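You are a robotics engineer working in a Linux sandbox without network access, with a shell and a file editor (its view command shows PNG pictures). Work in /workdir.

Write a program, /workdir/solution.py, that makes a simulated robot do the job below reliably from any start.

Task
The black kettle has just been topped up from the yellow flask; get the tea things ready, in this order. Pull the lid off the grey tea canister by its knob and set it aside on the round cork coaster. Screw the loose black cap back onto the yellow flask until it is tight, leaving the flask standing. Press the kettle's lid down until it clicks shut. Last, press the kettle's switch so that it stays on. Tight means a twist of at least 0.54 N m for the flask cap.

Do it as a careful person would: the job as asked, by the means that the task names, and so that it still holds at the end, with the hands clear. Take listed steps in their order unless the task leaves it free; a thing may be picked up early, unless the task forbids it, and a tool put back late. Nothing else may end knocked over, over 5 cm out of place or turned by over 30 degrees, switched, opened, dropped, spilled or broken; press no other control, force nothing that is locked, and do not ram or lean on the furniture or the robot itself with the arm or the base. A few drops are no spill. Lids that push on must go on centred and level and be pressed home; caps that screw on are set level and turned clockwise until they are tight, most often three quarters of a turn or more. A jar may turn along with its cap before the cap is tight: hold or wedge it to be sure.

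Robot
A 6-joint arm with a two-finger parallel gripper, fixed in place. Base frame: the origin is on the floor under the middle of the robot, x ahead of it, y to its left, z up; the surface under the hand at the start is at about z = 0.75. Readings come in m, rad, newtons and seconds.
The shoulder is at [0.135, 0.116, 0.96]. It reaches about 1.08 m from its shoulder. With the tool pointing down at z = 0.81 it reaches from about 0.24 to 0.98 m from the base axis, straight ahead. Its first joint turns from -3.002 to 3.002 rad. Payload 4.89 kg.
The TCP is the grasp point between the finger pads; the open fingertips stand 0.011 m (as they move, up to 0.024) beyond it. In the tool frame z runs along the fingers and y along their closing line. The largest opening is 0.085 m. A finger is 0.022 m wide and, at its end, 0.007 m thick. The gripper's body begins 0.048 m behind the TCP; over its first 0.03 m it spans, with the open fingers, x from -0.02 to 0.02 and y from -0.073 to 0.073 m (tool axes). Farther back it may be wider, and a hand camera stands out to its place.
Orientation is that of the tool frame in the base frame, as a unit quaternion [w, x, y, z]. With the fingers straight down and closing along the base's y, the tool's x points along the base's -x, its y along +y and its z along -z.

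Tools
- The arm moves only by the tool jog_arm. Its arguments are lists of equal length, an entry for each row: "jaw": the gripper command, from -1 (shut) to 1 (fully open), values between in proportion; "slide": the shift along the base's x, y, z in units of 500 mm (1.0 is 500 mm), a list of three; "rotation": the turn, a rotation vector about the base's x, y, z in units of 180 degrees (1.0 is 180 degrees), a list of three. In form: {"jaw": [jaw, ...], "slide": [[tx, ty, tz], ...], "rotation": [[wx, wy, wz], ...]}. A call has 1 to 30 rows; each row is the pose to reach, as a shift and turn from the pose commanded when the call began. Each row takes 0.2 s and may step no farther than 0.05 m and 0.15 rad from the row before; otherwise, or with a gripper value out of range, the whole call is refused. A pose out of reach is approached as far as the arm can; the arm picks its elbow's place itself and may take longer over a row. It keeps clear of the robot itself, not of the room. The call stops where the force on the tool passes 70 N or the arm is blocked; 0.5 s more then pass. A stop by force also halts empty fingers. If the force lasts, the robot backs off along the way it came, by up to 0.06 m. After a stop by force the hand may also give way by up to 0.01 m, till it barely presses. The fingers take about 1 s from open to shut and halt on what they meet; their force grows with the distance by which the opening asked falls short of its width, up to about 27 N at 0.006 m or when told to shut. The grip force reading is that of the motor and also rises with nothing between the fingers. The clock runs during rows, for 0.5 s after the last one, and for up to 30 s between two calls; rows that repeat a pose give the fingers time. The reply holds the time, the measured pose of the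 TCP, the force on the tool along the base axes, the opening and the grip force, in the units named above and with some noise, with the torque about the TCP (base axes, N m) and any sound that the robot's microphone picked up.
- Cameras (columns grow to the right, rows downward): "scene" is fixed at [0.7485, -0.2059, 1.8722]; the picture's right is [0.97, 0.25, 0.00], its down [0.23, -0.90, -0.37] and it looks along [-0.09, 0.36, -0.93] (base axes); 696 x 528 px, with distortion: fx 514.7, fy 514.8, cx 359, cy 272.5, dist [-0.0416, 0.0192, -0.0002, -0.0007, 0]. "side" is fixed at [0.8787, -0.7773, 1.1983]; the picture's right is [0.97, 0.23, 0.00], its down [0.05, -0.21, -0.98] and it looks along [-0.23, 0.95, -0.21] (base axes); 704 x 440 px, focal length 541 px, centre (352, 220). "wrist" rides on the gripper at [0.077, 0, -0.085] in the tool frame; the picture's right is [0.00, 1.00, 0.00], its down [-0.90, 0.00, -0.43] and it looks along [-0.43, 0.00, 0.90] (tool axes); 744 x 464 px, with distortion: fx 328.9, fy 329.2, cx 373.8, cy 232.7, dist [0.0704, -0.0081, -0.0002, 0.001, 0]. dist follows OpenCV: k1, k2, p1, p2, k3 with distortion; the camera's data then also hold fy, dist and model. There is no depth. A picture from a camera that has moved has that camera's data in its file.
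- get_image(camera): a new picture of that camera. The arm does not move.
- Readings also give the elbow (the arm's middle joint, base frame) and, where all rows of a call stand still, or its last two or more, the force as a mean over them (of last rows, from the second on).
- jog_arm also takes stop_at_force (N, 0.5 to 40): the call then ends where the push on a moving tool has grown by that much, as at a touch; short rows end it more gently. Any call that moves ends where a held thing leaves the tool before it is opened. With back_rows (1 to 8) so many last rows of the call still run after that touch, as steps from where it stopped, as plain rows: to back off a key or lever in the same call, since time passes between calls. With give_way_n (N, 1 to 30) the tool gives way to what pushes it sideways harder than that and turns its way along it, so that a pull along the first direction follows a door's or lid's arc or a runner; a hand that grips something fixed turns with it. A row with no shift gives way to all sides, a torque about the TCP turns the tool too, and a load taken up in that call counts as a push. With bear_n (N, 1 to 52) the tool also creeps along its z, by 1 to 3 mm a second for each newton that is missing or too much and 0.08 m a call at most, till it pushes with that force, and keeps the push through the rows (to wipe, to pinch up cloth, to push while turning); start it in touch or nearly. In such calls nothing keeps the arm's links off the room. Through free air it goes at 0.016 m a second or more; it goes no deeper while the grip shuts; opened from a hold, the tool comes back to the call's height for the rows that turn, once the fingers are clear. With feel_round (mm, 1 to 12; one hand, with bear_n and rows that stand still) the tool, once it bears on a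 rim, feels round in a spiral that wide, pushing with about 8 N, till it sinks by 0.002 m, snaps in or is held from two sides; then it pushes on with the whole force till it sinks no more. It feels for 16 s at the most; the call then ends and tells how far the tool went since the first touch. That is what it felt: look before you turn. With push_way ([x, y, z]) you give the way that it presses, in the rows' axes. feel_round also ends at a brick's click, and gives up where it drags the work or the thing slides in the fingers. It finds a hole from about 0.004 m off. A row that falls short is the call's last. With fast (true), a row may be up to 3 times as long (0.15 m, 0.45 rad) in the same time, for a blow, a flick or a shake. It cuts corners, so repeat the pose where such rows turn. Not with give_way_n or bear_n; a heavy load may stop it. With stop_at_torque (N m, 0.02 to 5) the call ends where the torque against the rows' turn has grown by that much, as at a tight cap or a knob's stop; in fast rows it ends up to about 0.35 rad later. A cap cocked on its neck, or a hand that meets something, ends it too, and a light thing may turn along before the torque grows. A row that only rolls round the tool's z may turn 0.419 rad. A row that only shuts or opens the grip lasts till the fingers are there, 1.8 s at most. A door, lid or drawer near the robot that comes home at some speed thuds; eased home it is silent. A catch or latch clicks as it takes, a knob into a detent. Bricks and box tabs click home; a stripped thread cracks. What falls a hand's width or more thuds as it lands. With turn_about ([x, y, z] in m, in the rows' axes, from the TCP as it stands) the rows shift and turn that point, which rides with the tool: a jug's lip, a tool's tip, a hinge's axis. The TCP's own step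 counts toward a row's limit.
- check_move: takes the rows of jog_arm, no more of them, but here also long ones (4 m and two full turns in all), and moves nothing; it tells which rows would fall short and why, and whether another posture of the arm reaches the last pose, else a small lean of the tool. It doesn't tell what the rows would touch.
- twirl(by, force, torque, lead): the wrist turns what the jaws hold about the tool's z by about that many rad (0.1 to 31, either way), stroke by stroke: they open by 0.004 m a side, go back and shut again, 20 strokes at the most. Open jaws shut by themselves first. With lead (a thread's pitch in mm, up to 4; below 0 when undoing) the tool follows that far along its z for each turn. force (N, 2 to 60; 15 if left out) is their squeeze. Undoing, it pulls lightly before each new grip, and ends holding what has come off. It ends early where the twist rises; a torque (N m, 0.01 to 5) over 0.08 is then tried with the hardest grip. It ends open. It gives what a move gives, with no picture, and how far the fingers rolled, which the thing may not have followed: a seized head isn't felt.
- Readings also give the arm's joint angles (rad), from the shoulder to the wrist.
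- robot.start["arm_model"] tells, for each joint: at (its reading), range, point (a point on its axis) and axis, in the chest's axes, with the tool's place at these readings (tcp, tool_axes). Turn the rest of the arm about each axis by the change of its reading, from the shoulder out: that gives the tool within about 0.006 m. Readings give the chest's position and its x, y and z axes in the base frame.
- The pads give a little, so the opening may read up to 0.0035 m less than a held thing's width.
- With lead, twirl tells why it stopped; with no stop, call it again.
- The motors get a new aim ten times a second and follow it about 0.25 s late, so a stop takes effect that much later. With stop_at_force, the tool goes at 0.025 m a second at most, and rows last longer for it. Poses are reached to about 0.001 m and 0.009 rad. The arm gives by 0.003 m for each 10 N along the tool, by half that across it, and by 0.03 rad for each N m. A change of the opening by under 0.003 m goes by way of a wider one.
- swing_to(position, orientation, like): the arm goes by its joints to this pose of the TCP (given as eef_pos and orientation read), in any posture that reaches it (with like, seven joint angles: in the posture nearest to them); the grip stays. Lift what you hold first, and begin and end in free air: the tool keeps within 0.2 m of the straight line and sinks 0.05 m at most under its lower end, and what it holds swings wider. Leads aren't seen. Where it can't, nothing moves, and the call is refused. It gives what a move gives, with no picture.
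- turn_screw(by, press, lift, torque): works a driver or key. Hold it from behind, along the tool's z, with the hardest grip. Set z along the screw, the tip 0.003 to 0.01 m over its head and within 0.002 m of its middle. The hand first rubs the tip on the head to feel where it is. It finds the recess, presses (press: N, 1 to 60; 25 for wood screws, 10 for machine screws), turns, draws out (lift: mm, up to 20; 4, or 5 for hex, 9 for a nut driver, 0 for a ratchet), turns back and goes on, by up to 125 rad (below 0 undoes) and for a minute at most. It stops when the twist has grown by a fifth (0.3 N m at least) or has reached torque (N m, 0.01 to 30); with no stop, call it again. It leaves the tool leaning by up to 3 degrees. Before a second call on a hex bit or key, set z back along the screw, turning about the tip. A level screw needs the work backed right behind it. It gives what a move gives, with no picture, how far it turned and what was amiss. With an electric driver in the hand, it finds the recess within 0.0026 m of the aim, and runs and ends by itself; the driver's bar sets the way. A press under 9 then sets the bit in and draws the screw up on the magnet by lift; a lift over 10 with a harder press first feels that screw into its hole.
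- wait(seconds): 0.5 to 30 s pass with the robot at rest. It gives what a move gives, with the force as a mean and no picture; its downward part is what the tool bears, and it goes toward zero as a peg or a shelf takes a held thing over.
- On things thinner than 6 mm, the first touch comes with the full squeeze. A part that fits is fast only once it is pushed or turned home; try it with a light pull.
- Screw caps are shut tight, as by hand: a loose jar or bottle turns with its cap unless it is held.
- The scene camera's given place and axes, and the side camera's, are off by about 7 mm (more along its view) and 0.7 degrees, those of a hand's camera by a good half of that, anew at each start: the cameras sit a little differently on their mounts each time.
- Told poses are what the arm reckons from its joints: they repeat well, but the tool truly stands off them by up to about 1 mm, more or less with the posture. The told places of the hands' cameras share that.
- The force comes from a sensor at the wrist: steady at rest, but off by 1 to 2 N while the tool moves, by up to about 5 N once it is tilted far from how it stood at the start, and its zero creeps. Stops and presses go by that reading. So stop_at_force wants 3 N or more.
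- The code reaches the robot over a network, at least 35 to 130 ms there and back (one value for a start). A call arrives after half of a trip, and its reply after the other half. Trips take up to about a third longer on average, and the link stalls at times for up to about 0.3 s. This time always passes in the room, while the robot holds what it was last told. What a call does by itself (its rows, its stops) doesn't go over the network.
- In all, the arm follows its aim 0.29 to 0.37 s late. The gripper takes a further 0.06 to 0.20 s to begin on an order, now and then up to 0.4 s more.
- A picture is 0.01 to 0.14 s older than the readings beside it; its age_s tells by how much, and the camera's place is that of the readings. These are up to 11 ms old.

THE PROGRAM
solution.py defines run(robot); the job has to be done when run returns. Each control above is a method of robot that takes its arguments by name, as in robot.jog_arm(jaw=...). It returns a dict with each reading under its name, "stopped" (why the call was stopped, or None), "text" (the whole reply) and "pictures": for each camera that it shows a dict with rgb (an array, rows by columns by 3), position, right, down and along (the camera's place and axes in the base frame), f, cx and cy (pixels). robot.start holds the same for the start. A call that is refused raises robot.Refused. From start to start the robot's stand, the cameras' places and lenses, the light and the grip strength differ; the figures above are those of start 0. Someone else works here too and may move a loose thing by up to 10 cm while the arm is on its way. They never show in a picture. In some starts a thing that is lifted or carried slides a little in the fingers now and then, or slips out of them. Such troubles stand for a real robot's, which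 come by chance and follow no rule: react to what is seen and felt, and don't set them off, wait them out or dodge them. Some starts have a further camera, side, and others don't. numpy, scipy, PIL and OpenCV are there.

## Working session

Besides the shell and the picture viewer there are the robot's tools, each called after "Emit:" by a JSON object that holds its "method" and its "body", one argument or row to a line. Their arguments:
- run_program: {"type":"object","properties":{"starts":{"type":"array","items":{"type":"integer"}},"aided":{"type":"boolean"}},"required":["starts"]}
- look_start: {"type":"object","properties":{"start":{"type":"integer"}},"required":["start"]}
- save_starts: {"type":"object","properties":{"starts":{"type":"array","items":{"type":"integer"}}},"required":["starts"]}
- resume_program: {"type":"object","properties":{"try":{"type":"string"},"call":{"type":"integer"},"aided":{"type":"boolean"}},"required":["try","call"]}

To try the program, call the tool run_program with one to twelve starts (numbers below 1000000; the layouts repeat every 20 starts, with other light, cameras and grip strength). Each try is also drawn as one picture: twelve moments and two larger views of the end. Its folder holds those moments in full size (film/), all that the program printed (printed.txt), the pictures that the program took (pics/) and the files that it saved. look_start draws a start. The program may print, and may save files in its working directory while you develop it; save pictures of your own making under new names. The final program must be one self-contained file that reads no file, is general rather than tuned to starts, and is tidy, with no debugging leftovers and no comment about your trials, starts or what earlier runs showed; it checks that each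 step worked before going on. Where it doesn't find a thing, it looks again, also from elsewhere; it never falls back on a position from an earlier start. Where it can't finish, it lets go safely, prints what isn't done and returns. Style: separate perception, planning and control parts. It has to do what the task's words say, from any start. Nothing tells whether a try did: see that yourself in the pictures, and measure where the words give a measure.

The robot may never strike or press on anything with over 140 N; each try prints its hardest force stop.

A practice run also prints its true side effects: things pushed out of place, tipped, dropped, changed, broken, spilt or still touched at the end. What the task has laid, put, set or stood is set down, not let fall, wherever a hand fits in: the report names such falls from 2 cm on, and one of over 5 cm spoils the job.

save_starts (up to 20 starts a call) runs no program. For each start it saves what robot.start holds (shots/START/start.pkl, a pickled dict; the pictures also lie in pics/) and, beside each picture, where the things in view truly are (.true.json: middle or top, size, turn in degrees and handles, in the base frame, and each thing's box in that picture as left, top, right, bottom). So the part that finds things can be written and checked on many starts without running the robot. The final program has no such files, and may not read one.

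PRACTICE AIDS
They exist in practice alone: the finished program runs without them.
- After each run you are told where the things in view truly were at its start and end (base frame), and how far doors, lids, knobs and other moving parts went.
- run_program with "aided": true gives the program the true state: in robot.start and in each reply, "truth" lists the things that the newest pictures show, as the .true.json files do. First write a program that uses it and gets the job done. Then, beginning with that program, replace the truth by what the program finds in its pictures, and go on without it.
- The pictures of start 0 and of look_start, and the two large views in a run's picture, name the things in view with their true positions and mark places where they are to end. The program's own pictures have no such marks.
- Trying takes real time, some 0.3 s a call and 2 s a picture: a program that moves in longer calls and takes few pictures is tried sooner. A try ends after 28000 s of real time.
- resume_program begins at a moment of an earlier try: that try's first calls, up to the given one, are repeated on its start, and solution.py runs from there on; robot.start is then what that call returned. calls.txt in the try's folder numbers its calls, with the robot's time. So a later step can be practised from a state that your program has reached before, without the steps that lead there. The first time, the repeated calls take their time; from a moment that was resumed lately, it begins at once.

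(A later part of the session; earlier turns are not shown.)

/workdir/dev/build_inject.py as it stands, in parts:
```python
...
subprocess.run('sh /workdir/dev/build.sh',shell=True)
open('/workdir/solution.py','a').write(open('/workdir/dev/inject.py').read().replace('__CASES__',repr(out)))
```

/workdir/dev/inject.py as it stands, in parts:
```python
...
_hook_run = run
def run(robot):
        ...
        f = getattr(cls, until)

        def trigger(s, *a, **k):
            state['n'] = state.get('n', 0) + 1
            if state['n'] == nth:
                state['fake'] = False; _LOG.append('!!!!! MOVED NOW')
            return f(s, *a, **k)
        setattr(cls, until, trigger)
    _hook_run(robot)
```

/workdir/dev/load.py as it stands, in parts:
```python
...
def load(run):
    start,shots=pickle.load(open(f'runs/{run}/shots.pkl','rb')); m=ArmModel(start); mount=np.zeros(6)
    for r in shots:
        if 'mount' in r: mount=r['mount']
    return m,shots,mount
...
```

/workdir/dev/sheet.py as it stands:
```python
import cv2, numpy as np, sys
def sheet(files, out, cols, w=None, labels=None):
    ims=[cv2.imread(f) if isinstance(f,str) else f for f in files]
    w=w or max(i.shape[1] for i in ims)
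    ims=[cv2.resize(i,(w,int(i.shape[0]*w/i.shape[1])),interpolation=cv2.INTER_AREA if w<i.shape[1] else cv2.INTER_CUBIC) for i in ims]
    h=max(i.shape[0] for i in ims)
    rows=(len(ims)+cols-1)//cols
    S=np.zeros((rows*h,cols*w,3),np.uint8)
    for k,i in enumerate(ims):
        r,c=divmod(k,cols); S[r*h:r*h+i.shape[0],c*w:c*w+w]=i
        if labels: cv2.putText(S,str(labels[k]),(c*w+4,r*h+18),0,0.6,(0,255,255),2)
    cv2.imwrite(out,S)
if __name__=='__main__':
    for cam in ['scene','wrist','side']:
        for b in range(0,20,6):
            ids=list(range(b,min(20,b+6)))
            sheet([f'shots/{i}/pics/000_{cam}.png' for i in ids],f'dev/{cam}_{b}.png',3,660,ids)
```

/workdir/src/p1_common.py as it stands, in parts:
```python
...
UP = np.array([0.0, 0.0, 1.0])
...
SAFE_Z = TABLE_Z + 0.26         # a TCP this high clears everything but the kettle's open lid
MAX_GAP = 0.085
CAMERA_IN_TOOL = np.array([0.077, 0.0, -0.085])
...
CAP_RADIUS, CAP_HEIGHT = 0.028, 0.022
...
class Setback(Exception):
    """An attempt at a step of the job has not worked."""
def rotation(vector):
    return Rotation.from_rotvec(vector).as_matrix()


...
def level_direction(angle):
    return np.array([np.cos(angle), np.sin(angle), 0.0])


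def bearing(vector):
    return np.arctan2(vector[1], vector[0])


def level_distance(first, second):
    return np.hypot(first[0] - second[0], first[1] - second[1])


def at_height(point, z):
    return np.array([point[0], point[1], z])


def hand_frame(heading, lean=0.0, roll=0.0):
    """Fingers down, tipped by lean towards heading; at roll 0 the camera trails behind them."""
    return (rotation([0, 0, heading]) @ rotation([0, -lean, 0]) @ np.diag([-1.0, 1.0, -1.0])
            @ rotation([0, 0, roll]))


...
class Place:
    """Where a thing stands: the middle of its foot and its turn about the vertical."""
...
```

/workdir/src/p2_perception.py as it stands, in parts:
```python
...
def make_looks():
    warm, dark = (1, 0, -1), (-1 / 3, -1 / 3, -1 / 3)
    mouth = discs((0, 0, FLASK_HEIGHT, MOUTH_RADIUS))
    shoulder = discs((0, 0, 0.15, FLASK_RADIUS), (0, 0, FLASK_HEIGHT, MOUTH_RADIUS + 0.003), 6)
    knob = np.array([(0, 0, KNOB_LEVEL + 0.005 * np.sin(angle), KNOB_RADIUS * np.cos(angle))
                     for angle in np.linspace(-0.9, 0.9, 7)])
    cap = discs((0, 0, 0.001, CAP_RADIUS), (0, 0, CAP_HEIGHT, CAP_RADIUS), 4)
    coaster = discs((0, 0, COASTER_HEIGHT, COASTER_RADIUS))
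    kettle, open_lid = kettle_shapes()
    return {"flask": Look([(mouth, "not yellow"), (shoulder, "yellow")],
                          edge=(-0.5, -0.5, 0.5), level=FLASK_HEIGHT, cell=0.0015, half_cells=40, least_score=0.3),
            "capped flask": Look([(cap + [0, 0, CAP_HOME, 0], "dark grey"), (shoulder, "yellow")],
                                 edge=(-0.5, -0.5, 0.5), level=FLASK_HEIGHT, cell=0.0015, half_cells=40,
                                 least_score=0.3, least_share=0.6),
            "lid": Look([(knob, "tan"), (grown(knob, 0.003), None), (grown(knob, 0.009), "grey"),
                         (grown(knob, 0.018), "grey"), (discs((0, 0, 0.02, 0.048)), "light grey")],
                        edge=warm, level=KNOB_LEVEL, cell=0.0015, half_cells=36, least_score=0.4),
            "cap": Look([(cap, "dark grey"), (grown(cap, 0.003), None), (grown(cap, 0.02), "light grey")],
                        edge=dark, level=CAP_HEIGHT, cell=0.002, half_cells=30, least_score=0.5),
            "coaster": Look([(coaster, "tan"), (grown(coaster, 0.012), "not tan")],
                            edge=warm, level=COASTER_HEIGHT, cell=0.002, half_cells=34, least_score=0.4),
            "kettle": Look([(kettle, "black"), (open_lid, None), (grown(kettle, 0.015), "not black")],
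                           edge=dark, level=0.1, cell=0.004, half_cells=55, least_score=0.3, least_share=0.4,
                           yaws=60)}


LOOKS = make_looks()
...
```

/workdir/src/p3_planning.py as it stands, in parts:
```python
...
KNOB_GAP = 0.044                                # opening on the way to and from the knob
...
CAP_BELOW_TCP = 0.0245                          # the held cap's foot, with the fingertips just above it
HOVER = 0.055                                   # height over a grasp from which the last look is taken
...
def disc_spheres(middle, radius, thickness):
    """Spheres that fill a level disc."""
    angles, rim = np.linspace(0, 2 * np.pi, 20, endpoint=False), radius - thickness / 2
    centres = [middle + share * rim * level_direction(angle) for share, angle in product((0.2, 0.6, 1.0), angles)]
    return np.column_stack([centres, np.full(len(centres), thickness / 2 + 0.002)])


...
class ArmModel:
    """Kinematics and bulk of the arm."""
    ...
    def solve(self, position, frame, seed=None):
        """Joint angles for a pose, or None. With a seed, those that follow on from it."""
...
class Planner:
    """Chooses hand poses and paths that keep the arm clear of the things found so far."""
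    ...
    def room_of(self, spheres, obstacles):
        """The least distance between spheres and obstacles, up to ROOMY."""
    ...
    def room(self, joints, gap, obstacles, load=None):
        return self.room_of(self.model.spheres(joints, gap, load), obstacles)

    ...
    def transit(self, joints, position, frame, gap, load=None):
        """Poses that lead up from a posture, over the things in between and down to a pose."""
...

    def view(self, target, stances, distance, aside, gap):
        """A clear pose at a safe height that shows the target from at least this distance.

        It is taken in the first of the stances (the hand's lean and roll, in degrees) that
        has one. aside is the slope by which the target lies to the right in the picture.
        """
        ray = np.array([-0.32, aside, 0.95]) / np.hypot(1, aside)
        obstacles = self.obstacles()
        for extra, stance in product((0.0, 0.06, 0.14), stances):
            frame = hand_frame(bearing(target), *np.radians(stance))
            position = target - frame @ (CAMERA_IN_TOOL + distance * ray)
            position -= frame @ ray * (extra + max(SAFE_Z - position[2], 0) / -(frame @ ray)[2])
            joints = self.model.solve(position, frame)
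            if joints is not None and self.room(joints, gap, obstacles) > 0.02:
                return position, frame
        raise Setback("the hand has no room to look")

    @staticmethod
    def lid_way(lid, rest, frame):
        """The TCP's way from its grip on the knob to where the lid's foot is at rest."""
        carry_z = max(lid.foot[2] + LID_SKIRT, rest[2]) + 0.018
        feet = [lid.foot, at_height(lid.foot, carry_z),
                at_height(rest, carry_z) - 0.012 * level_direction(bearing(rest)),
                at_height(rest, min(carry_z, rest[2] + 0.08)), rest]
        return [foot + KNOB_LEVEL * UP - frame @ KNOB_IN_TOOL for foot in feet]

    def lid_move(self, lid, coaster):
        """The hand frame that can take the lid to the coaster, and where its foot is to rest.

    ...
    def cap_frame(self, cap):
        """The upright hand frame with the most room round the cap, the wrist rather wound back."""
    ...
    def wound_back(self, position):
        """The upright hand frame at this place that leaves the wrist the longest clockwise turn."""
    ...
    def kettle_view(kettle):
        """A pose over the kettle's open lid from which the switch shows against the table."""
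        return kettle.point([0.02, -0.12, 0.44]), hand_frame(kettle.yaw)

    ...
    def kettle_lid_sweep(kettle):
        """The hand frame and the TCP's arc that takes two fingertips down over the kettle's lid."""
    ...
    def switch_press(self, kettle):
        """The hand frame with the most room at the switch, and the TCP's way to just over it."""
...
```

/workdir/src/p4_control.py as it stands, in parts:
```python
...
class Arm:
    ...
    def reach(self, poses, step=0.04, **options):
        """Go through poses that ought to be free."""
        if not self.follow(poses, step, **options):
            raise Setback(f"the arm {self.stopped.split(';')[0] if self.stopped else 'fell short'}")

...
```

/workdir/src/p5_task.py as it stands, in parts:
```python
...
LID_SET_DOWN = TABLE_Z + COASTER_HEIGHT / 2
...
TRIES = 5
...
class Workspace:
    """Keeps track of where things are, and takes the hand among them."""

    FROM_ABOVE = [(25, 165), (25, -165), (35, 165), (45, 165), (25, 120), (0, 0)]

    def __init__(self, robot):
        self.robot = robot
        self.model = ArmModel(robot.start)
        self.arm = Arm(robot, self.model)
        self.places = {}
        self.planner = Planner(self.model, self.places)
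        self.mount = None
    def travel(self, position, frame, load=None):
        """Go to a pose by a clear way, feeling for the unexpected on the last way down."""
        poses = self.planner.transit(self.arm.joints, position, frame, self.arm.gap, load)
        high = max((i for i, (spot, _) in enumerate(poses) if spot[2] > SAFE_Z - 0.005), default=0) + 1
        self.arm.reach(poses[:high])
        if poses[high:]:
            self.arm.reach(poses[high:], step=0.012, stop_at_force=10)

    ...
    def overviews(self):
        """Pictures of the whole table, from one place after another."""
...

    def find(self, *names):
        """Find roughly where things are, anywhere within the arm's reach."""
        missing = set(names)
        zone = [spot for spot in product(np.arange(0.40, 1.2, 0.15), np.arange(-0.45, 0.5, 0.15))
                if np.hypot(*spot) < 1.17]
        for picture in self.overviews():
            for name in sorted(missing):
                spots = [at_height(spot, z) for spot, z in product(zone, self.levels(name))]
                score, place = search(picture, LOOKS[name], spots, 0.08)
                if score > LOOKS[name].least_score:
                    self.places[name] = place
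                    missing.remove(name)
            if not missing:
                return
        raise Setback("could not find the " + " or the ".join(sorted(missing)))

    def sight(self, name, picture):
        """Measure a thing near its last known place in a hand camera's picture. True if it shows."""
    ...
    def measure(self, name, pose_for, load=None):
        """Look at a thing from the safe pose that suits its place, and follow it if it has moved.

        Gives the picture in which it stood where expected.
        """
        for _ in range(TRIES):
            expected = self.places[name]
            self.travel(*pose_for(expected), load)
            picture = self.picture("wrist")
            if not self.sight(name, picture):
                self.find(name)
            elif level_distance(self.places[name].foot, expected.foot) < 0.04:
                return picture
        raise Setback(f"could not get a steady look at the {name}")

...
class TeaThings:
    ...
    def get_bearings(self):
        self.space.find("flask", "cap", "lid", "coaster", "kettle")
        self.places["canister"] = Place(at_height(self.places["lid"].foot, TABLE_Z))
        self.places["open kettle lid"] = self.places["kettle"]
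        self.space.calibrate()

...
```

Emit:
{"method": "run_program", "body": {
  "starts": [0,1,2,3,4,5],
  "aided": true
}}

```text
start 0: the program ran to its end; ended at 231 s after 109 calls; force stops 0; side effects: none; picture: runs/021_start0/film.png
truly, at the start (base frame, m): canister middle [0.95, -0.08, 0.817], turned -90.0 degrees; yellow flask middle [0.65, -0.08, 0.856], turned -90.0 degrees; kettle lid middle [0.635, 0.33, 1.022], turned to 82.0 degrees (shut 0.0, open 82.0); kettle switch middle [0.638, 0.233, 0.788], turned to 0.0 degrees (shut 0.0, open 14.0)
truly, at the end (base frame, m): canister middle [0.95, -0.08, 0.817], turned -90.0 degrees; yellow flask middle [0.647, -0.081, 0.856], turned -91.0 degrees; kettle lid middle [0.586, 0.33, 0.965], turned to -0.0 degrees (shut 0.0, open 82.0); kettle switch middle [0.637, 0.234, 0.779], turned to 14.0 degrees (shut 0.0, open 14.0); flask cap middle [0.647, -0.081, 0.954], turned 12.0 degrees; kettle middle [0.614, 0.33, 0.864], turned 0.0 degrees; mug middle [0.53, 0.09, 0.797], turned -70.0 degrees; kettle base plug middle [0.78, 0.488, 0.9], turned 0.0 degrees; teaspoon middle [0.65, 0.17, 0.757], turned 2.0 degrees; kettle base middle [0.582, 0.33, 0.761], turned 0.0 degrees
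truly, parts that move: kettle lid turns from 0 (shut) to 82 (open) degrees: 82 at the start, -0 to 82 on the way, -0 at the end; kettle switch turns from 0 (shut) to 14 (open) degrees: 0 at the start, 0 to 14 on the way, 14 at the end
case ('slip', 'lid', 'up>0.011')
setback 25 the lid slipped out of the fingers
The tea things are ready.
calls 109 sim 230.8 real 165

start 1: the program ran to its end; ended at 267 s after 144 calls; force stops 0; side effects: none; picture: runs/021_start1/film.png
truly, at the start (base frame, m): canister middle [0.85, -0.08, 0.817], turned -90.0 degrees; yellow flask middle [0.55, -0.08, 0.856], turned -90.0 degrees; kettle lid middle [0.535, 0.33, 1.022], turned to 82.0 degrees (shut 0.0, open 82.0); kettle switch middle [0.538, 0.233, 0.788], turned to 0.0 degrees (shut 0.0, open 14.0)
truly, at the end (base frame, m): canister middle [0.85, -0.08, 0.817], turned -90.0 degrees; yellow flask middle [0.55, -0.08, 0.856], turned -90.0 degrees; kettle lid middle [0.535, 0.33, 1.022], turned to 82.0 degrees (shut 0.0, open 82.0); kettle switch middle [0.538, 0.233, 0.788], turned to 0.0 degrees (shut 0.0, open 14.0)
truly, parts that move: kettle lid turns from 0 (shut) to 82 (open) degrees: 82 at the start, 82 to 82 on the way, 82 at the end; kettle switch turns from 0 (shut) to 14 (open) degrees: 0 at the start, 0 to 0 on the way, 0 at the end; middle desk drawer slides from 0 (shut) to 290 (open) mm: 0 at the start, 0 to 0 on the way, 0 at the end; surface cleaner bottle trigger turns from 0 (shut) to 20 (open) degrees: -0 at the start, -0 to -0 on the way, -0 at the end
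case ('slip', 'lid', 'up>0.02 and far>0.008')
setback 27 the arm stopped in row 3: the held thing left the tool
setback 89 could not get a steady look at the lid
setback 107 could not find the lid
setback 125 could not find the lid
setback 143 could not find the lid
Stopped: could not find the lid. Not done: setting the canister's lid on the coaster; screwing the cap onto the flask; tightening the cap; shutting the kettle's lid; switching the kettle on.
calls 144 sim 266.9 real 221

start 2: the program ran to its end; ended at 212 s after 101 calls; force stops 0; side effects: none; picture: runs/021_start2/film.png
truly, at the start (base frame, m): canister middle [0.85, -0.13, 0.817], turned -90.0 degrees; yellow flask middle [0.55, -0.13, 0.856], turned -90.0 degrees; kettle lid middle [0.535, 0.28, 1.022], turned to 82.0 degrees (shut 0.0, open 82.0); kettle switch middle [0.538, 0.183, 0.788], turned to 0.0 degrees (shut 0.0, open 14.0)
truly, at the end (base frame, m): canister middle [0.85, -0.13, 0.817], turned -90.0 degrees; yellow flask middle [0.55, -0.13, 0.856], turned -90.0 degrees; kettle lid middle [0.535, 0.28, 1.022], turned to 82.0 degrees (shut 0.0, open 82.0); kettle switch middle [0.538, 0.183, 0.788], turned to 0.0 degrees (shut 0.0, open 14.0)
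truly, parts that move: kettle lid turns from 0 (shut) to 82 (open) degrees: 82 at the start, 82 to 82 on the way, 82 at the end; kettle switch turns from 0 (shut) to 14 (open) degrees: 0 at the start, 0 to 0 on the way, 0 at the end; surface cleaner bottle trigger turns from 0 (shut) to 20 (open) degrees: -0 at the start, -0 to -0 on the way, -0 at the end
case ('slip', 'lid', 'far>0.09')
setback 25 the arm stopped in row 3: the held thing left the tool
setback 46 could not find the lid
setback 64 could not find the lid
setback 82 could not find the lid
setback 100 could not find the lid
Stopped: could not find the lid. Not done: setting the canister's lid on the coaster; screwing the cap onto the flask; tightening the cap; shutting the kettle's lid; switching the kettle on.
calls 101 sim 212.2 real 166

start 3: the program ran to its end; ended at 197 s after 91 calls; force stops 0; side effects: none; picture: runs/021_start3/film.png
truly, at the start (base frame, m): canister middle [0.9, -0.08, 0.817], turned -90.0 degrees; yellow flask middle [0.6, -0.08, 0.856], turned -90.0 degrees; kettle lid middle [0.585, 0.331, 1.022], turned to 82.0 degrees (shut 0.0, open 82.0); kettle switch middle [0.587, 0.233, 0.788], turned to 0.0 degrees (shut 0.0, open 14.0)
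truly, at the end (base frame, m): canister middle [0.9, -0.08, 0.817], turned -90.0 degrees; yellow flask middle [0.599, -0.08, 0.856], turned -88.0 degrees; kettle lid middle [0.535, 0.331, 0.965], turned to -0.0 degrees (shut 0.0, open 82.0); kettle switch middle [0.587, 0.234, 0.779], turned to 14.0 degrees (shut 0.0, open 14.0); flask cap middle [0.599, -0.08, 0.954], turned 13.0 degrees; kettle middle [0.563, 0.33, 0.864], turned 0.0 degrees; mug middle [0.48, 0.09, 0.797], turned -70.0 degrees; kettle base plug middle [0.73, 0.488, 0.9], turned 0.0 degrees; teaspoon middle [0.6, 0.17, 0.757], turned 2.0 degrees; kettle base middle [0.532, 0.33, 0.761], turned 0.0 degrees
truly, parts that move: kettle lid turns from 0 (shut) to 82 (open) degrees: 82 at the start, -0 to 82 on the way, -0 at the end; kettle switch turns from 0 (shut) to 14 (open) degrees: 0 at the start, 0 to 14 on the way, 14 at the end; left desk drawer slides from 0 (shut) to 290 (open) mm: 0 at the start, 0 to 0 on the way, 0 at the end
case ('slip', 'lid', 'up<-0.09')
setback 24 the arm stopped in row 3: the held thing left the tool
The tea things are ready.
calls 91 sim 196.8 real 156

start 4: the program ran to its end; ended at 244 s after 108 calls; force stops 0; side effects: none; picture: runs/021_start4/film.png
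truly, at the start (base frame, m): canister middle [0.95, -0.08, 0.817], turned -90.0 degrees; yellow flask middle [0.65, -0.08, 0.856], turned -90.0 degrees; kettle lid middle [0.635, 0.33, 1.022], turned to 82.0 degrees (shut 0.0, open 82.0); kettle switch middle [0.638, 0.233, 0.788], turned to 0.0 degrees (shut 0.0, open 14.0); kettle middle [0.614, 0.33, 0.864], turned 0.0 degrees
truly, at the end (base frame, m): canister middle [0.95, -0.08, 0.817], turned -90.0 degrees; yellow flask middle [0.648, -0.08, 0.856], turned -92.0 degrees; kettle lid middle [0.586, 0.33, 0.965], turned to -0.0 degrees (shut 0.0, open 82.0); kettle switch middle [0.637, 0.234, 0.779], turned to 14.0 degrees (shut 0.0, open 14.0); flask cap middle [0.648, -0.08, 0.954], turned 9.0 degrees; kettle middle [0.614, 0.33, 0.864], turned 0.0 degrees; mug middle [0.53, 0.09, 0.797], turned -70.0 degrees; kettle base plug middle [0.78, 0.488, 0.9], turned 0.0 degrees; teaspoon middle [0.65, 0.17, 0.757], turned 2.0 degrees; kettle base middle [0.582, 0.33, 0.761], turned 0.0 degrees
truly, parts that move: kettle lid turns from 0 (shut) to 82 (open) degrees: 82 at the start, -0 to 82 on the way, -0 at the end; kettle switch turns from 0 (shut) to 14 (open) degrees: 0 at the start, 0 to 14 on the way, 14 at the end
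case ('slip', 'cap', 'up>0.04')
setback 43 the arm stopped in row 3: the held thing left the tool
The tea things are ready.
calls 108 sim 244.0 real 176

start 5: the program ran to its end; ended at 155 s after 115 calls; force stops 0; side effects: none; picture: runs/021_start5/film.png
truly, at the start (base frame, m): canister middle [0.85, -0.08, 0.817], turned -90.0 degrees; yellow flask middle [0.55, -0.08, 0.856], turned -90.0 degrees; kettle lid middle [0.535, 0.33, 1.022], turned to 82.0 degrees (shut 0.0, open 82.0); kettle switch middle [0.538, 0.233, 0.788], turned to 0.0 degrees (shut 0.0, open 14.0); lid middle [0.85, -0.08, 0.893], turned -90.0 degrees; flask cap middle [0.67, -0.16, 0.761], turned -90.0 degrees
truly, at the end (base frame, m): canister middle [0.85, -0.08, 0.817], turned -90.0 degrees; yellow flask middle [0.55, -0.08, 0.856], turned -90.0 degrees; kettle lid middle [0.535, 0.33, 1.022], turned to 82.0 degrees (shut 0.0, open 82.0); kettle switch middle [0.538, 0.233, 0.788], turned to 0.0 degrees (shut 0.0, open 14.0); flask cap middle [0.622, -0.137, 0.761], turned -92.0 degrees; mug middle [0.43, 0.09, 0.797], turned -70.0 degrees; teaspoon middle [0.55, 0.17, 0.757], turned 2.0 degrees
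truly, parts that move: kettle lid turns from 0 (shut) to 82 (open) degrees: 82 at the start, 82 to 82 on the way, 82 at the end; kettle switch turns from 0 (shut) to 14 (open) degrees: 0 at the start, 0 to 0 on the way, 0 at the end
case ('slip', 'cap', 'up>0.15')
setback 41 the arm stopped in row 3: the held thing left the tool
setback 60 could not get a steady look at the cap
setback 77 could not get a steady look at the cap
setback 95 could not get a steady look at the cap
setback 113 could not get a steady look at the cap
Stopped: could not get a steady look at the cap. Not done: screwing the cap onto the flask; tightening the cap; shutting the kettle's lid; switching the kettle on.
calls 115 sim 155.5 real 144
```

```bash
cd /workdir; for r in 1 2 5; do echo == $r; grep -m1 -n '!!!' runs/021_start$r/log.txt >/dev/null; n=$(grep -m1 -n '!!!' runs/021_start$r/log.txt | cut -d: -f1); sed -n "$((n-6)),$((n+26))p" runs/021_start$r/log.txt | sed -E 's/ F\[.*//' | cut -c1-130; done; cat dev/view.py
```

```text
== 1
      in hand lid [-9.5  0.1 32.3] tilt 0 yaw -90.0 flask [0.55, -0.08, 0.856] -90.0 rel 0.0
 25 t44 carry_lid/reach/jog_arm n3 p[0.8637, -0.0851, 0.958]
      in hand lid [-9.1  0.3 31.9] tilt 0 yaw -90.0 flask [0.55, -0.08, 0.856] -90.0 rel 0.0
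 26 t45 carry_lid/reach/jog_arm n1 p[0.8637, -0.085, 0.9579]
      truth lid [0.867, -0.084, 0.925] -> [1.068, -0.133, 0.773] tilt 149
 27 t47 carry_lid/reach/jog_arm n1 p[0.8637, -0.085, 0.9579]
!!!!! ('the arm stopped in row 3: the held thing left the tool',)
 28 t48 let_go/set_gap/jog_arm n1 p[0.8637, -0.085, 0.9579]
 29 t50 withdraw/back_off/jog_arm n5 p[0.8634, -0.0849, 1.0101]
 30 t52 travel/reach/jog_arm n4 p[0.7941, -0.0773, 1.0099]
 31 picture wrist
      search 0.22 lid [0.7232 0.0248 0.871 ] yaw 0.0 err [-344.8  157.8]
 32 picture scene
      search 0.16 lid [0.6145 0.063  0.871 ] yaw 0.0 err [-453.5  196. ]
 33 t58 travel/reach/jog_arm n21 p[0.3442, -0.2902, 1.2504]
 34 picture scene
      search 0.17 lid [0.6145 0.063  0.871 ] yaw 0.0 err [-453.5  196. ]
 35 t62 travel/reach/jog_arm n13 p[0.4294, 0.1331, 1.2496]
 36 picture scene
      search 0.21 lid [0.616 0.063 0.871] yaw 0.0 err [-452.  196.]
 37 t64 travel/reach/jog_arm n4 p[0.5261, 0.1625, 1.22]
 38 picture wrist
      search 0.34 lid [0.5635 0.093  0.871 ] yaw 0.0 err [-504.5  226. ]
 39 t70 travel/reach/jog_arm n22 p[0.7596, 0.2348, 1.2202]
 40 t71 travel/reach/jog_arm n1 p[0.7645, 0.2368, 1.2199]
 41 picture wrist
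      search 0.51 lid [0.679  0.1275 0.871 ] yaw 0.0 err [-389.   260.5]
 42 t74 travel/reach/jog_arm n9 p[0.6231, 0.1145, 1.0103]
 43 picture wrist
      search 0.44 lid [0.6415 0.1035 0.871 ] yaw 0.0 err [-426.5  236.5]
      fit 0.43 lid [0.6426 0.1067 0.8904] yaw 0.0 err [-425.4  239.7]
 44 picture scene
      search 0.14 lid [0.649  0.0705 0.871 ] yaw 0.0 err [-419.   203.5]
== 2
 23 t51 carry_lid/reach/jog_arm n9 p[0.9507, -0.1335, 0.9577]
      in hand lid [-8.8 -0.1 32.8] tilt 0 yaw -90.0 flask [0.55, -0.13, 0.856] -90.0 rel 0.0
 24 t52 carry_lid/reach/jog_arm n1 p[0.9506, -0.1335, 0.9579]
      truth lid [0.954, -0.136, 0.924] -> [1.065, -0.146, 0.773] tilt 168
 25 t53 carry_lid/reach/jog_arm n1 p[0.9506, -0.1335, 0.9579]
      truth lid [1.065, -0.146, 0.773] -> [1.065, -0.151, 0.772] tilt 180
!!!!! ('the arm stopped in row 3: the held thing left the tool',)
 26 t55 let_go/set_gap/jog_arm n1 p[0.9506, -0.1335, 0.9579]
 27 t57 withdraw/back_off/jog_arm n5 p[0.9506, -0.1335, 1.0104]
 28 t62 travel/reach/jog_arm n22 p[0.8831, -0.1373, 1.0211]
 29 t67 travel/reach/jog_arm n22 p[0.7943, -0.1234, 1.0214]
 30 t68 travel/reach/jog_arm n2 p[0.7937, -0.1239, 1.0093]
 31 picture wrist
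      search 0.10 lid [ 0.9279 -0.1523  0.871 ] yaw 0.0 err [-137.1   -1.3]
 32 picture scene
      search 0.13 lid [0.607 0.024 0.871] yaw 0.0 err [-458.  175.]
 33 t74 travel/reach/jog_arm n21 p[0.3438, -0.2894, 1.2505]
 34 picture scene
      search 0.14 lid [0.6055 0.024  0.871 ] yaw 0.0 err [-459.5  175. ]
 35 t78 travel/reach/jog_arm n13 p[0.4299, 0.133, 1.2503]
 36 picture scene
      search 0.15 lid [0.607  0.0255 0.871 ] yaw 0.0 err [-458.   176.5]
 37 t81 travel/reach/jog_arm n4 p[0.5257, 0.1624, 1.2197]
 38 picture wrist
      search 0.35 lid [0.559 0.06  0.871] yaw 0.0 err [-506.  211.]
 39 t87 travel/reach/jog_arm n22 p[0.7592, 0.2344, 1.2204]
 40 t88 travel/reach/jog_arm n1 p[0.7645, 0.2366, 1.2198]
 41 picture wrist
      search 0.33 lid [0.655 0.096 0.871] yaw 0.0 err [-410.  247.]
 42 t94 travel/reach/jog_arm n20 p[0.5385, -0.1092, 1.2199]
 43 picture wrist
      search 0.34 lid [ 0.562  -0.0075  0.871 ] yaw 0.0 err [-503.   143.5]
 44 t100 travel/reach/jog_arm n22 p[0.779, -0.1587, 1.2208]
== 5
      in hand flask cap [-0.8 -1.1 14. ] tilt 0 yaw -90.0 flask [0.55, -0.08, 0.856] -90.0 rel 0.0
 39 t90 travel/reach/jog_arm n5 p[0.6216, -0.1372, 0.9555]
      in hand flask cap [-0.5 -1.1 13.5] tilt 0 yaw -90.0 flask [0.55, -0.08, 0.856] -90.0 rel 0.0
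 40 t92 travel/reach/jog_arm n1 p[0.6216, -0.1373, 0.9556]
      truth flask cap [0.622, -0.136, 0.942] -> [0.622, -0.137, 0.761] tilt 0
 41 t94 travel/reach/jog_arm n1 p[0.6216, -0.1373, 0.9557]
!!!!! ('the arm stopped in row 3: the held thing left the tool',)
 42 t95 let_go/set_gap/jog_arm n1 p[0.6216, -0.1373, 0.9556]
 43 t97 withdraw/back_off/jog_arm n5 p[0.6217, -0.1372, 1.0097]
 44 t98 fetch_cap/set_gap/jog_arm n1 p[0.6217, -0.1372, 1.0096]
 45 t104 travel/reach/jog_arm n22 p[0.5542, -0.1107, 1.0729]
 46 t109 travel/reach/jog_arm n22 p[0.5152, -0.0935, 1.0727]
 47 t111 travel/reach/jog_arm n6 p[0.5565, -0.123, 1.01]
 48 picture wrist
      search 0.87 cap [ 0.6198 -0.1355  0.75  ] yaw 0.0 err [-2.2  1.5]
      fit 1.00 cap [ 0.6207 -0.1376  0.75  ] yaw 0.0 err [-1.3 -0.6]
 49 t112 travel/reach/jog_arm n3 p[0.5063, -0.1018, 1.0099]
 50 picture wrist
      search 0.33 cap [ 0.6287 -0.1456  0.75  ] yaw 0.0 err [ 6.7 -8.6]
 51 picture scene
      search 0.86 cap [ 0.63  -0.138  0.75 ] yaw 0.0 err [ 8. -1.]
 52 t114 travel/reach/jog_arm n2 p[0.5165, -0.1022, 1.0105]
 53 picture wrist
      search 0.46 cap [ 0.624 -0.14   0.75 ] yaw 0.0 err [ 2. -3.]
 54 picture scene
      search 0.86 cap [ 0.63  -0.138  0.75 ] yaw 0.0 err [ 8. -1.]
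 55 t116 travel/reach/jog_arm n2 p[0.5159, -0.1025, 1.0099]
 56 picture wrist
      search 0.45 cap [ 0.624 -0.14   0.75 ] yaw 0.0 err [ 2. -3.]
 57 picture scene
      search 0.86 cap [ 0.63  -0.138  0.75 ] yaw 0.0 err [ 8. -1.]
 58 t118 travel/reach/jog_arm n2 p[0.5155, -0.1026, 1.0102]
 59 picture wrist
import sys,glob,cv2,numpy as np
sys.path.insert(0,'dev')
from sheet import sheet
# view.py run cols width [indices]
run=sorted(glob.glob(f'runs/{sys.argv[1]}*'))[-1]
f=sorted(glob.glob(run+'/pics/*.png')); f=[x for x in f if not x.split('/')[-1].startswith('000')]
if len(sys.argv)>4:
    sel=sys.argv[4:]
    f=[x for s in sel for x in f if x.split('/')[-1].startswith(s)]
ims=[(255*(cv2.imread(x)/255.)**0.7).astype(np.uint8) for x in f]
sheet(ims,'dev/a.png',int(sys.argv[2]),int(sys.argv[3]),[x.split('/')[-1][:-4] for x in f]); print(run,len(f))
```

```bash
cd /workdir; ls runs/021_start5/pics | head -40 | tr '\n' ' '; python3 - <<'EOF'
import pickle,cv2,numpy as np,sys
sys.path.insert(0,'dev')
from sheet import sheet
ims=[];names=[]
for run,ns in (('021_start5',(48,50)),('021_start1',(35,41)),('021_start2',(34,45))):
    st,sh=pickle.load(open(f'runs/{run}/shots.pkl','rb'))
    for n in ns:
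        s=min(sh,key=lambda s:abs(s['n']-n)); p=list(s['pictures'].values())[0]
        ims.append((255*(p['rgb'][...,::-1]/255.)**0.7).astype(np.uint8)); names.append(f"{run} {s['n']}")
sheet(ims,'dev/a.png',2,560,names)
EOF
```

```text
000_scene.json 000_scene.png 000_side.json 000_side.png 000_wrist.json 000_wrist.png 001_scene.json 001_scene.png 004_wrist.json 004_wrist.png 006_wrist.json 006_wrist.png 009_wrist.json 009_wrist.png 011_wrist.json 011_wrist.png 014_wrist.json 014_wrist.png 016_wrist.json 016_wrist.png 021_wrist.json 021_wrist.png 035_wrist.json 035_wrist.png 038_wrist.json 038_wrist.png 046_wrist.json 046_wrist.png 064_wrist.json 064_wrist.png 066_wrist.json 066_wrist.png 067_scene.json 067_scene.png 069_wrist.json 069_wrist.png 070_scene.json 070_scene.png 072_wrist.json 072_wrist.png 
```

View /workdir/dev/a.png

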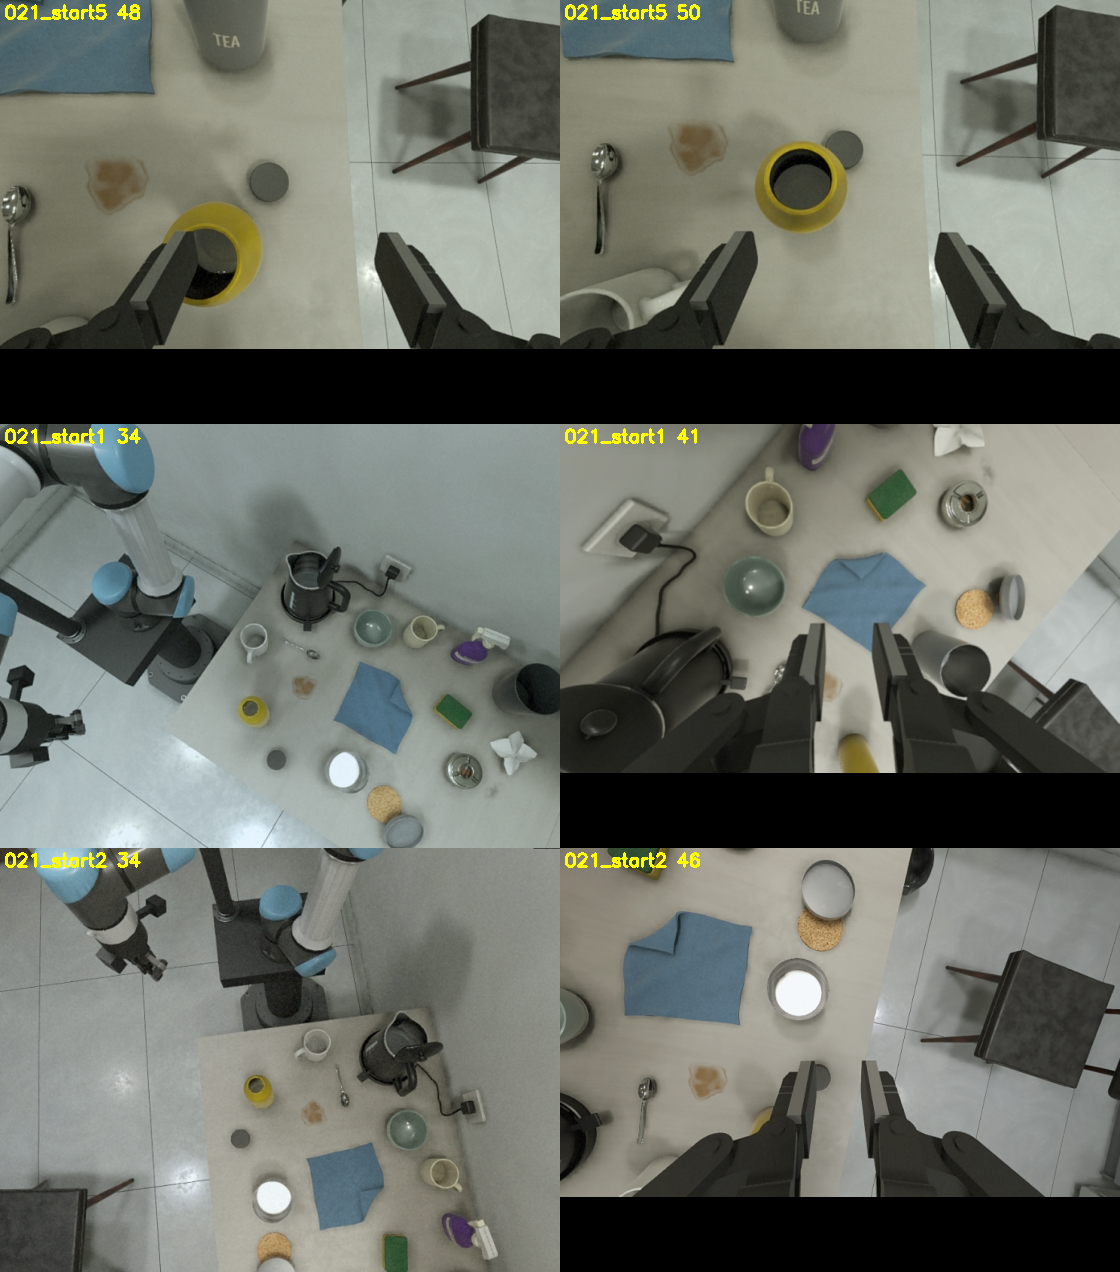

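```bash
cd /workdir; python3 - <<'EOF'
p='src/p3_planning.py'; s=open(p).read()
a=s.index('    def view('); b=s.index('    @staticmethod\n    def lid_way')
s=s[:a]+'''    def view(self, target, stances, distance, aside, gap):
        """A clear pose at a safe height that shows the target from at least this distance.

        It is taken in the first of the stances (the hand's lean and roll, in degrees) from which
        no taller thing hides the target, else in that from which it is least hidden.
        aside is the slope by which the target lies to the right in the picture.
        """
        ray = np.array([-0.32, aside, 0.95]) / np.hypot(1, aside)
        obstacles = self.obstacles()
        taller = obstacles[obstacles[:, 3] > target[2] + 0.05]
        options = []
        for extra, stance in product((0.0, 0.06, 0.14), stances):
            frame = hand_frame(bearing(target), *np.radians(stance))
            position = target - frame @ (CAMERA_IN_TOOL + distance * ray)
            position -= frame @ ray * (extra + max(SAFE_Z - position[2], 0) / -(frame @ ray)[2])
            joints = self.model.solve(position, frame)
            if joints is None or self.room(joints, gap, obstacles) < 0.02:
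                continue
            sight_cone = np.linspace([*position + frame @ CAMERA_IN_TOOL, 0.0], [*target, 0.045], 15)
            openness = self.room_of(sight_cone, taller)
            if openness > 0:
                return position, frame
            options.append((openness - 0.05 * extra, position, frame))
        if not options:
            raise Setback("the hand has no room to look")
        return max(options, key=lambda option: option[0])[1:]

'''+s[b:]
open(p,'w').write(s)

p='src/p5_task.py'; s=open(p).read()
s=s.replace("FROM_ABOVE = [(25, 165), (25, -165), (35, 165), (45, 165), (25, 120), (0, 0)]",
 "FROM_ABOVE = [(25, 165), (25, -165), (35, 165), (45, 165), (25, 120), (0, -165), (0, -90), (0, 90), (0, 0)]")
s=s.replace('''    def find(self, *names):
        """Find roughly where things are, anywhere within the arm's reach."""''','''    def find(self, names, overviews):
        """Find roughly where things are, anywhere within the arm's reach."""''')
s=s.replace("for picture in self.overviews():","for picture in overviews:")
s=s.replace('''self.space.find("flask", "cap", "lid", "coaster", "kettle")''','''self.space.find(["flask", "cap", "lid", "coaster", "kettle"], self.space.overviews())''')
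a=s.index('        for _ in range(TRIES):\n            expected'); b=s.index('        raise Setback(f"could not get a steady')
s=s[:a]+'''        overviews, sidestep = self.overviews(), np.zeros(3)
        for attempt in range(8):
            expected = self.places[name]
            self.travel(*pose_for(Place(expected.foot + sidestep, expected.yaw)), load)
            picture = self.picture("wrist")
            if not self.sight(name, picture):
                self.find([name], overviews)
                sidestep = 0.03 * level_direction(2.4 * attempt)
            elif level_distance(self.places[name].foot, expected.foot) < 0.04:
                return picture
'''+s[b:]
open(p,'w').write(s)
p='src/p2_perception.py'; s=open(p).read()
s=s.replace("least_score=0.3, least_share=0.4,","least_score=0.27, least_share=0.35,")
open(p,'w').write(s)
p='dev/inject.py'; s=open(p).read()
s=s.replace("    _hook_run(robot)","""    elif case[0] == 'roll':
        cf = Planner.cap_frame
        Planner.cap_frame = lambda s, cap: cf(s, cap) @ rotation([0, 0, np.radians(case[1])])
    _hook_run(robot)""")
open(p,'w').write(s)
EOF
cat dev/plan_test.py | head -50; cat dev/mod.py
```

```text
import pickle,time
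S=pickle.load(open('runs/010_start0/shots.pkl','rb'))+pickle.load(open('runs/004_start0/shots.pkl','rb'))
s=pickle.load(open('shots/0/start.pkl','rb')); m=ArmModel(s)
print('fk err',max(np.linalg.norm(m.forward(np.array(r['arm']['joint angles'])[m.moving])[0]-r['arm']['eef_pos']) for r in S))
for o in ([0,0,0],[-.05,0,0],[-.1,0,0],[-.1,-.05,0]):
    P={k:Place(np.array(v)+o) for k,v in dict(flask=(.65,-.08,.75),canister=(.95,-.08,.75),lid=(.95,-.08,.871),cap=(.77,-.16,.75),coaster=(1.1,-.1,.75),kettle=(.582,.33,.75)).items()}
    P['kettle lid']=P['kettle']
    pl=Planner(m,P); t=time.time(); f,w=pl.lid_move(P['lid'],P['coaster'])
    d=lambda f:(np.degrees(bearing(f[:,2])).round(),np.degrees(np.arccos(-f[2,2])).round(),np.degrees(bearing(f[:,0])).round())
    print(o,d(f),w[-1].round(3),m.solve(w[-1],f).round(2),m.solve(w[-2],f).round(2),round(pl.room(m.solve(w[-1],f),.044,pl.obstacles(('lid','coaster'))),4),round(time.time()-t,1))
    t=time.time(); p,f=pl.cap_grasp(P['cap']); print('  cap',d(f),pl.room(m.solve(p,f),.085,pl.obstacles(('cap',))),round(time.time()-t,1))
    del P['kettle lid']
    t=time.time(); f,w=pl.switch_press(P['kettle'],P['kettle'].point(KETTLE_SWITCH)); print('  sw',d(f),pl.room(m.solve(w[-1],f),0,pl.obstacles(('kettle',))),round(time.time()-t,1))
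import os
_d=os.path.dirname(os.path.dirname(os.path.abspath(__file__)))
import glob as _g
exec(compile(''.join(open(f).read() for f in sorted(_g.glob(_d+'/src/p*.py'))),'all','exec'))
```

```bash
cd /workdir; cat > dev/plan_test.py <<'EOF'
import sys; sys.path.insert(0,'dev')
from mod import *
import pickle,time,collections
s=pickle.load(open('shots/0/start.pkl','rb')); m=ArmModel(s)
rng=np.random.default_rng(int(sys.argv[1])); N=int(sys.argv[2])
R=dict(flask=.038,canister=.056,cap=.028,coaster=.05,kettle=.09)
def play(P,verbose=False):
    pl=Planner(m,P); st={'j':m.home.copy()}
    def go(pos,fr,gap,load=None):
        pl.transit(st['j'],pos,fr,gap,load); st['j']=m.solve(pos,fr)
    def insp(n,stances=Workspace.FROM_ABOVE,gap=.085,d=.2,a=0):
        st['at']='view '+n
        p,f=pl.view(P[n].foot+LOOKS[n].level*UP,stances,d,a,gap); go(p,f,gap)
        if verbose: print('  ',n,p.round(3),'lean',np.degrees(np.arccos(-f[2,2])).round(),'roll',np.degrees(st['j'][5]).round())
    try:
        for roll,d,a in [(-135, 0.26, 0.2), (-45, 0.15, 0.2), (45, 0.26, -0.2), (135, 0.15, -0.2)]: insp('flask',[(0,roll),(20,roll)],d=d,a=a)
        insp('lid'); insp('coaster')
        st['at']='lid_move'; f,rest=pl.lid_move(P['lid'],P['coaster']); way=pl.lid_way(P['lid'],rest,f)
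        st['at']='to lid'; go(way[0]+HOVER*UP,f,KNOB_GAP)
        st['j']=m.solve(way[-3],f); P['lid']=Place(at_height(rest,LID_SET_DOWN)); insp('lid',gap=KNOB_GAP)
        insp('cap',Workspace.FROM_ABOVE[1:]); st['at']='cap_frame'; f=pl.cap_frame(P['cap'])
        st['at']='to cap'; go(P['cap'].foot+(CAP_BELOW_TCP+HOVER)*UP,f,MAX_GAP)
        st['j']=m.solve(P['cap'].foot+(CAP_BELOW_TCP+.012)*UP,f); load=disc_spheres([0, 0, CAP_BELOW_TCP - CAP_HEIGHT / 2], CAP_RADIUS, CAP_HEIGHT)
        over=at_height(P['flask'].foot,SAFE_Z+.012); st['at']='wound'; f=pl.wound_back(over); st['at']='to flask'; go(over-.05*f[:,0],f,.056,load)
        st['j']=m.solve(over,hand_frame(bearing(over))); del P['cap']; P['capped flask']=P.pop('flask'); insp('capped flask',[(25, 120), (25, -120), (0, 0)],.03)
        st['at']='top'; go(at_height(over,SAFE_Z),hand_frame(bearing(over)),.03)
        st['at']='kettle view'; go(*pl.kettle_view(P['kettle']),.044); f,arc=pl.kettle_lid_sweep(P['kettle']); st['at']='sweep'; go(arc[0]+.07*UP,f,.044)
        del P['open kettle lid']; st['j']=m.solve(arc[-1]+.06*UP,f); st['at']='kv2'; go(*pl.kettle_view(P['kettle']),0.)
        st['at']='switch'; f,(hi,lo)=pl.switch_press(P['kettle']); go(hi,f,0.)
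    except Setback as e: return st['at']+': '+str(e)
offs=([0,0,0],[-.05,0,0],[-.1,0,0],[-.1,-.05,0])
def layout(o):
    P={k:Place(np.array(v)+o) for k,v in dict(flask=(.65,-.08,.75),canister=(.95,-.08,.75),lid=(.95,-.08,.871),cap=(.77,-.16,.75),coaster=(1.1,-.1,.75),kettle=(.582,.33,.75)).items()}
    P['open kettle lid']=P['kettle']; return P
if N==0:
    for o in offs: t=time.time(); print(o,play(layout(o),True),round(time.time()-t,1))
cnt=collections.Counter()
for i in range(N):
    o=offs[rng.integers(4)]; P=layout(o); n=rng.choice(['flask','canister','cap','coaster'])
    while True:
        d=rng.uniform(.03,.1)*level_direction(rng.uniform(0,6.283)); p=P[n].foot+d
        if all(level_distance(p,P[k].foot)>R[n]+R[k]+.01 for k in R if k!=n) and p[1]-o[1]>-.25+R[n]: break
    P[n]=Place(p)
    if n=='canister': P['lid']=Place(at_height(p,.871))
    t=time.time(); r=play(P); cnt[n,bool(r)]+=1
    if r: print(o[:2],n,(d[:2]*100).round(),r,round(time.time()-t))
print(sorted(cnt.items()))
EOF
export OMP_NUM_THREADS=1; python3 dev/plan_test.py 0 0; (timeout 500 python3 dev/plan_test.py 1 60 > /tmp/a1 & timeout 500 python3 dev/plan_test.py 2 60 > /tmp/a2; wait); cat /tmp/a1 /tmp/a2
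```

```text
   flask [ 0.693 -0.052  1.119] lean 0.0 roll -145.0
   flask [ 0.692 -0.085  1.017] lean 0.0 roll -58.0
   flask [ 0.687 -0.045  1.119] lean 0.0 roll 36.0
   flask [ 0.645 -0.122  1.017] lean 0.0 roll 117.0
   lid [ 0.893 -0.078  1.01 ] lean 25.0 roll 155.0
   coaster [ 1.025 -0.083  1.01 ] lean 25.0 roll 157.0
   lid [ 1.031 -0.097  1.01 ] lean 25.0 roll 157.0
   cap [ 0.656 -0.126  1.01 ] lean 35.0 roll 151.0
   capped flask [ 0.599 -0.085  1.054] lean 25.0 roll 102.0
[0, 0, 0] None 3.2
   flask [ 0.643 -0.053  1.119] lean 0.0 roll -146.0
   flask [ 0.642 -0.085  1.017] lean 0.0 roll -59.0
   flask [ 0.638 -0.045  1.119] lean 0.0 roll 35.0
   flask [ 0.594 -0.122  1.017] lean 0.0 roll 116.0
   lid [ 0.843 -0.078  1.01 ] lean 25.0 roll 154.0
   coaster [ 0.975 -0.083  1.01 ] lean 25.0 roll 157.0
   lid [ 0.971 -0.094  1.01 ] lean 25.0 roll 156.0
   cap [ 0.606 -0.124  1.01 ] lean 35.0 roll 149.0
   capped flask [ 0.549 -0.085  1.054] lean 25.0 roll 99.0
[-0.05, 0, 0] None 1.6
   flask [ 0.594 -0.053  1.119] lean 0.0 roll -147.0
   flask [ 0.592 -0.086  1.017] lean 0.0 roll -60.0
   flask [ 0.588 -0.046  1.119] lean 0.0 roll 34.0
   flask [ 0.544 -0.121  1.017] lean 0.0 roll 114.0
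   lid [ 0.793 -0.077  1.01 ] lean 25.0 roll 153.0
   coaster [ 0.926 -0.082  1.01 ] lean 25.0 roll 156.0
   lid [ 0.921 -0.093  1.01 ] lean 25.0 roll 156.0
   cap [ 0.557 -0.122  1.01 ] lean 35.0 roll 147.0
   capped flask [ 0.499 -0.084  1.054] lean 25.0 roll 96.0
[-0.1, 0, 0] None 1.6
   flask [ 0.596 -0.107  1.119] lean 0.0 roll -147.0
   flask [ 0.591 -0.139  1.017] lean 0.0 roll -61.0
   flask [ 0.591 -0.099  1.119] lean 0.0 roll 33.0
   flask [ 0.54  -0.171  1.017] lean 0.0 roll 113.0
   lid [ 0.793 -0.124  1.01 ] lean 25.0 roll 153.0
   coaster [ 0.927 -0.129  1.01 ] lean 25.0 roll 156.0
   lid [ 0.924 -0.123  1.01 ] lean 25.0 roll 156.0
   cap [ 0.559 -0.164  1.01 ] lean 35.0 roll 147.0
   capped flask [ 0.498 -0.129  1.054] lean 25.0 roll 96.0
[-0.1, -0.05, 0] None 1.7
[]
[-0.05, 0] cap [-2.  9.] to cap: there is no clear way for the arm 1
[-0.05, 0] flask [ 3. -7.] to cap: there is no clear way for the arm 1
[-0.1, -0.05] cap [-2.  8.] to cap: there is no clear way for the arm 1
[0, 0] coaster [ 6. -1.] lid_move: the hand has no room to take the lid to the coaster 12
[-0.1, -0.05] cap [-4.  4.] to cap: there is no clear way for the arm 1
[-0.1, 0] cap [-2.  7.] to cap: there is no clear way for the arm 1
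[((np.str_('canister'), False), 14), ((np.str_('cap'), False), 12), ((np.str_('cap'), True), 4), ((np.str_('coaster'), False), 19), ((np.str_('coaster'), True), 1), ((np.str_('flask'), False), 9), ((np.str_('flask'), True), 1)]
[-0.05, 0] canister [-8. -5.] cap_frame: the hand has no room to take the cap 1
[0, 0] coaster [2. 6.] lid_move: the hand has no room to take the lid to the coaster 10
[0, 0] canister [ 2. -6.] lid_move: the hand has no room to take the lid to the coaster 3
[-0.1, 0] cap [-1.  9.] to cap: there is no clear way for the arm 1
[((np.str_('canister'), False), 10), ((np.str_('canister'), True), 2), ((np.str_('cap'), False), 16), ((np.str_('cap'), True), 1), ((np.str_('coaster'), False), 13), ((np.str_('coaster'), True), 1), ((np.str_('flask'), False), 17)]
```

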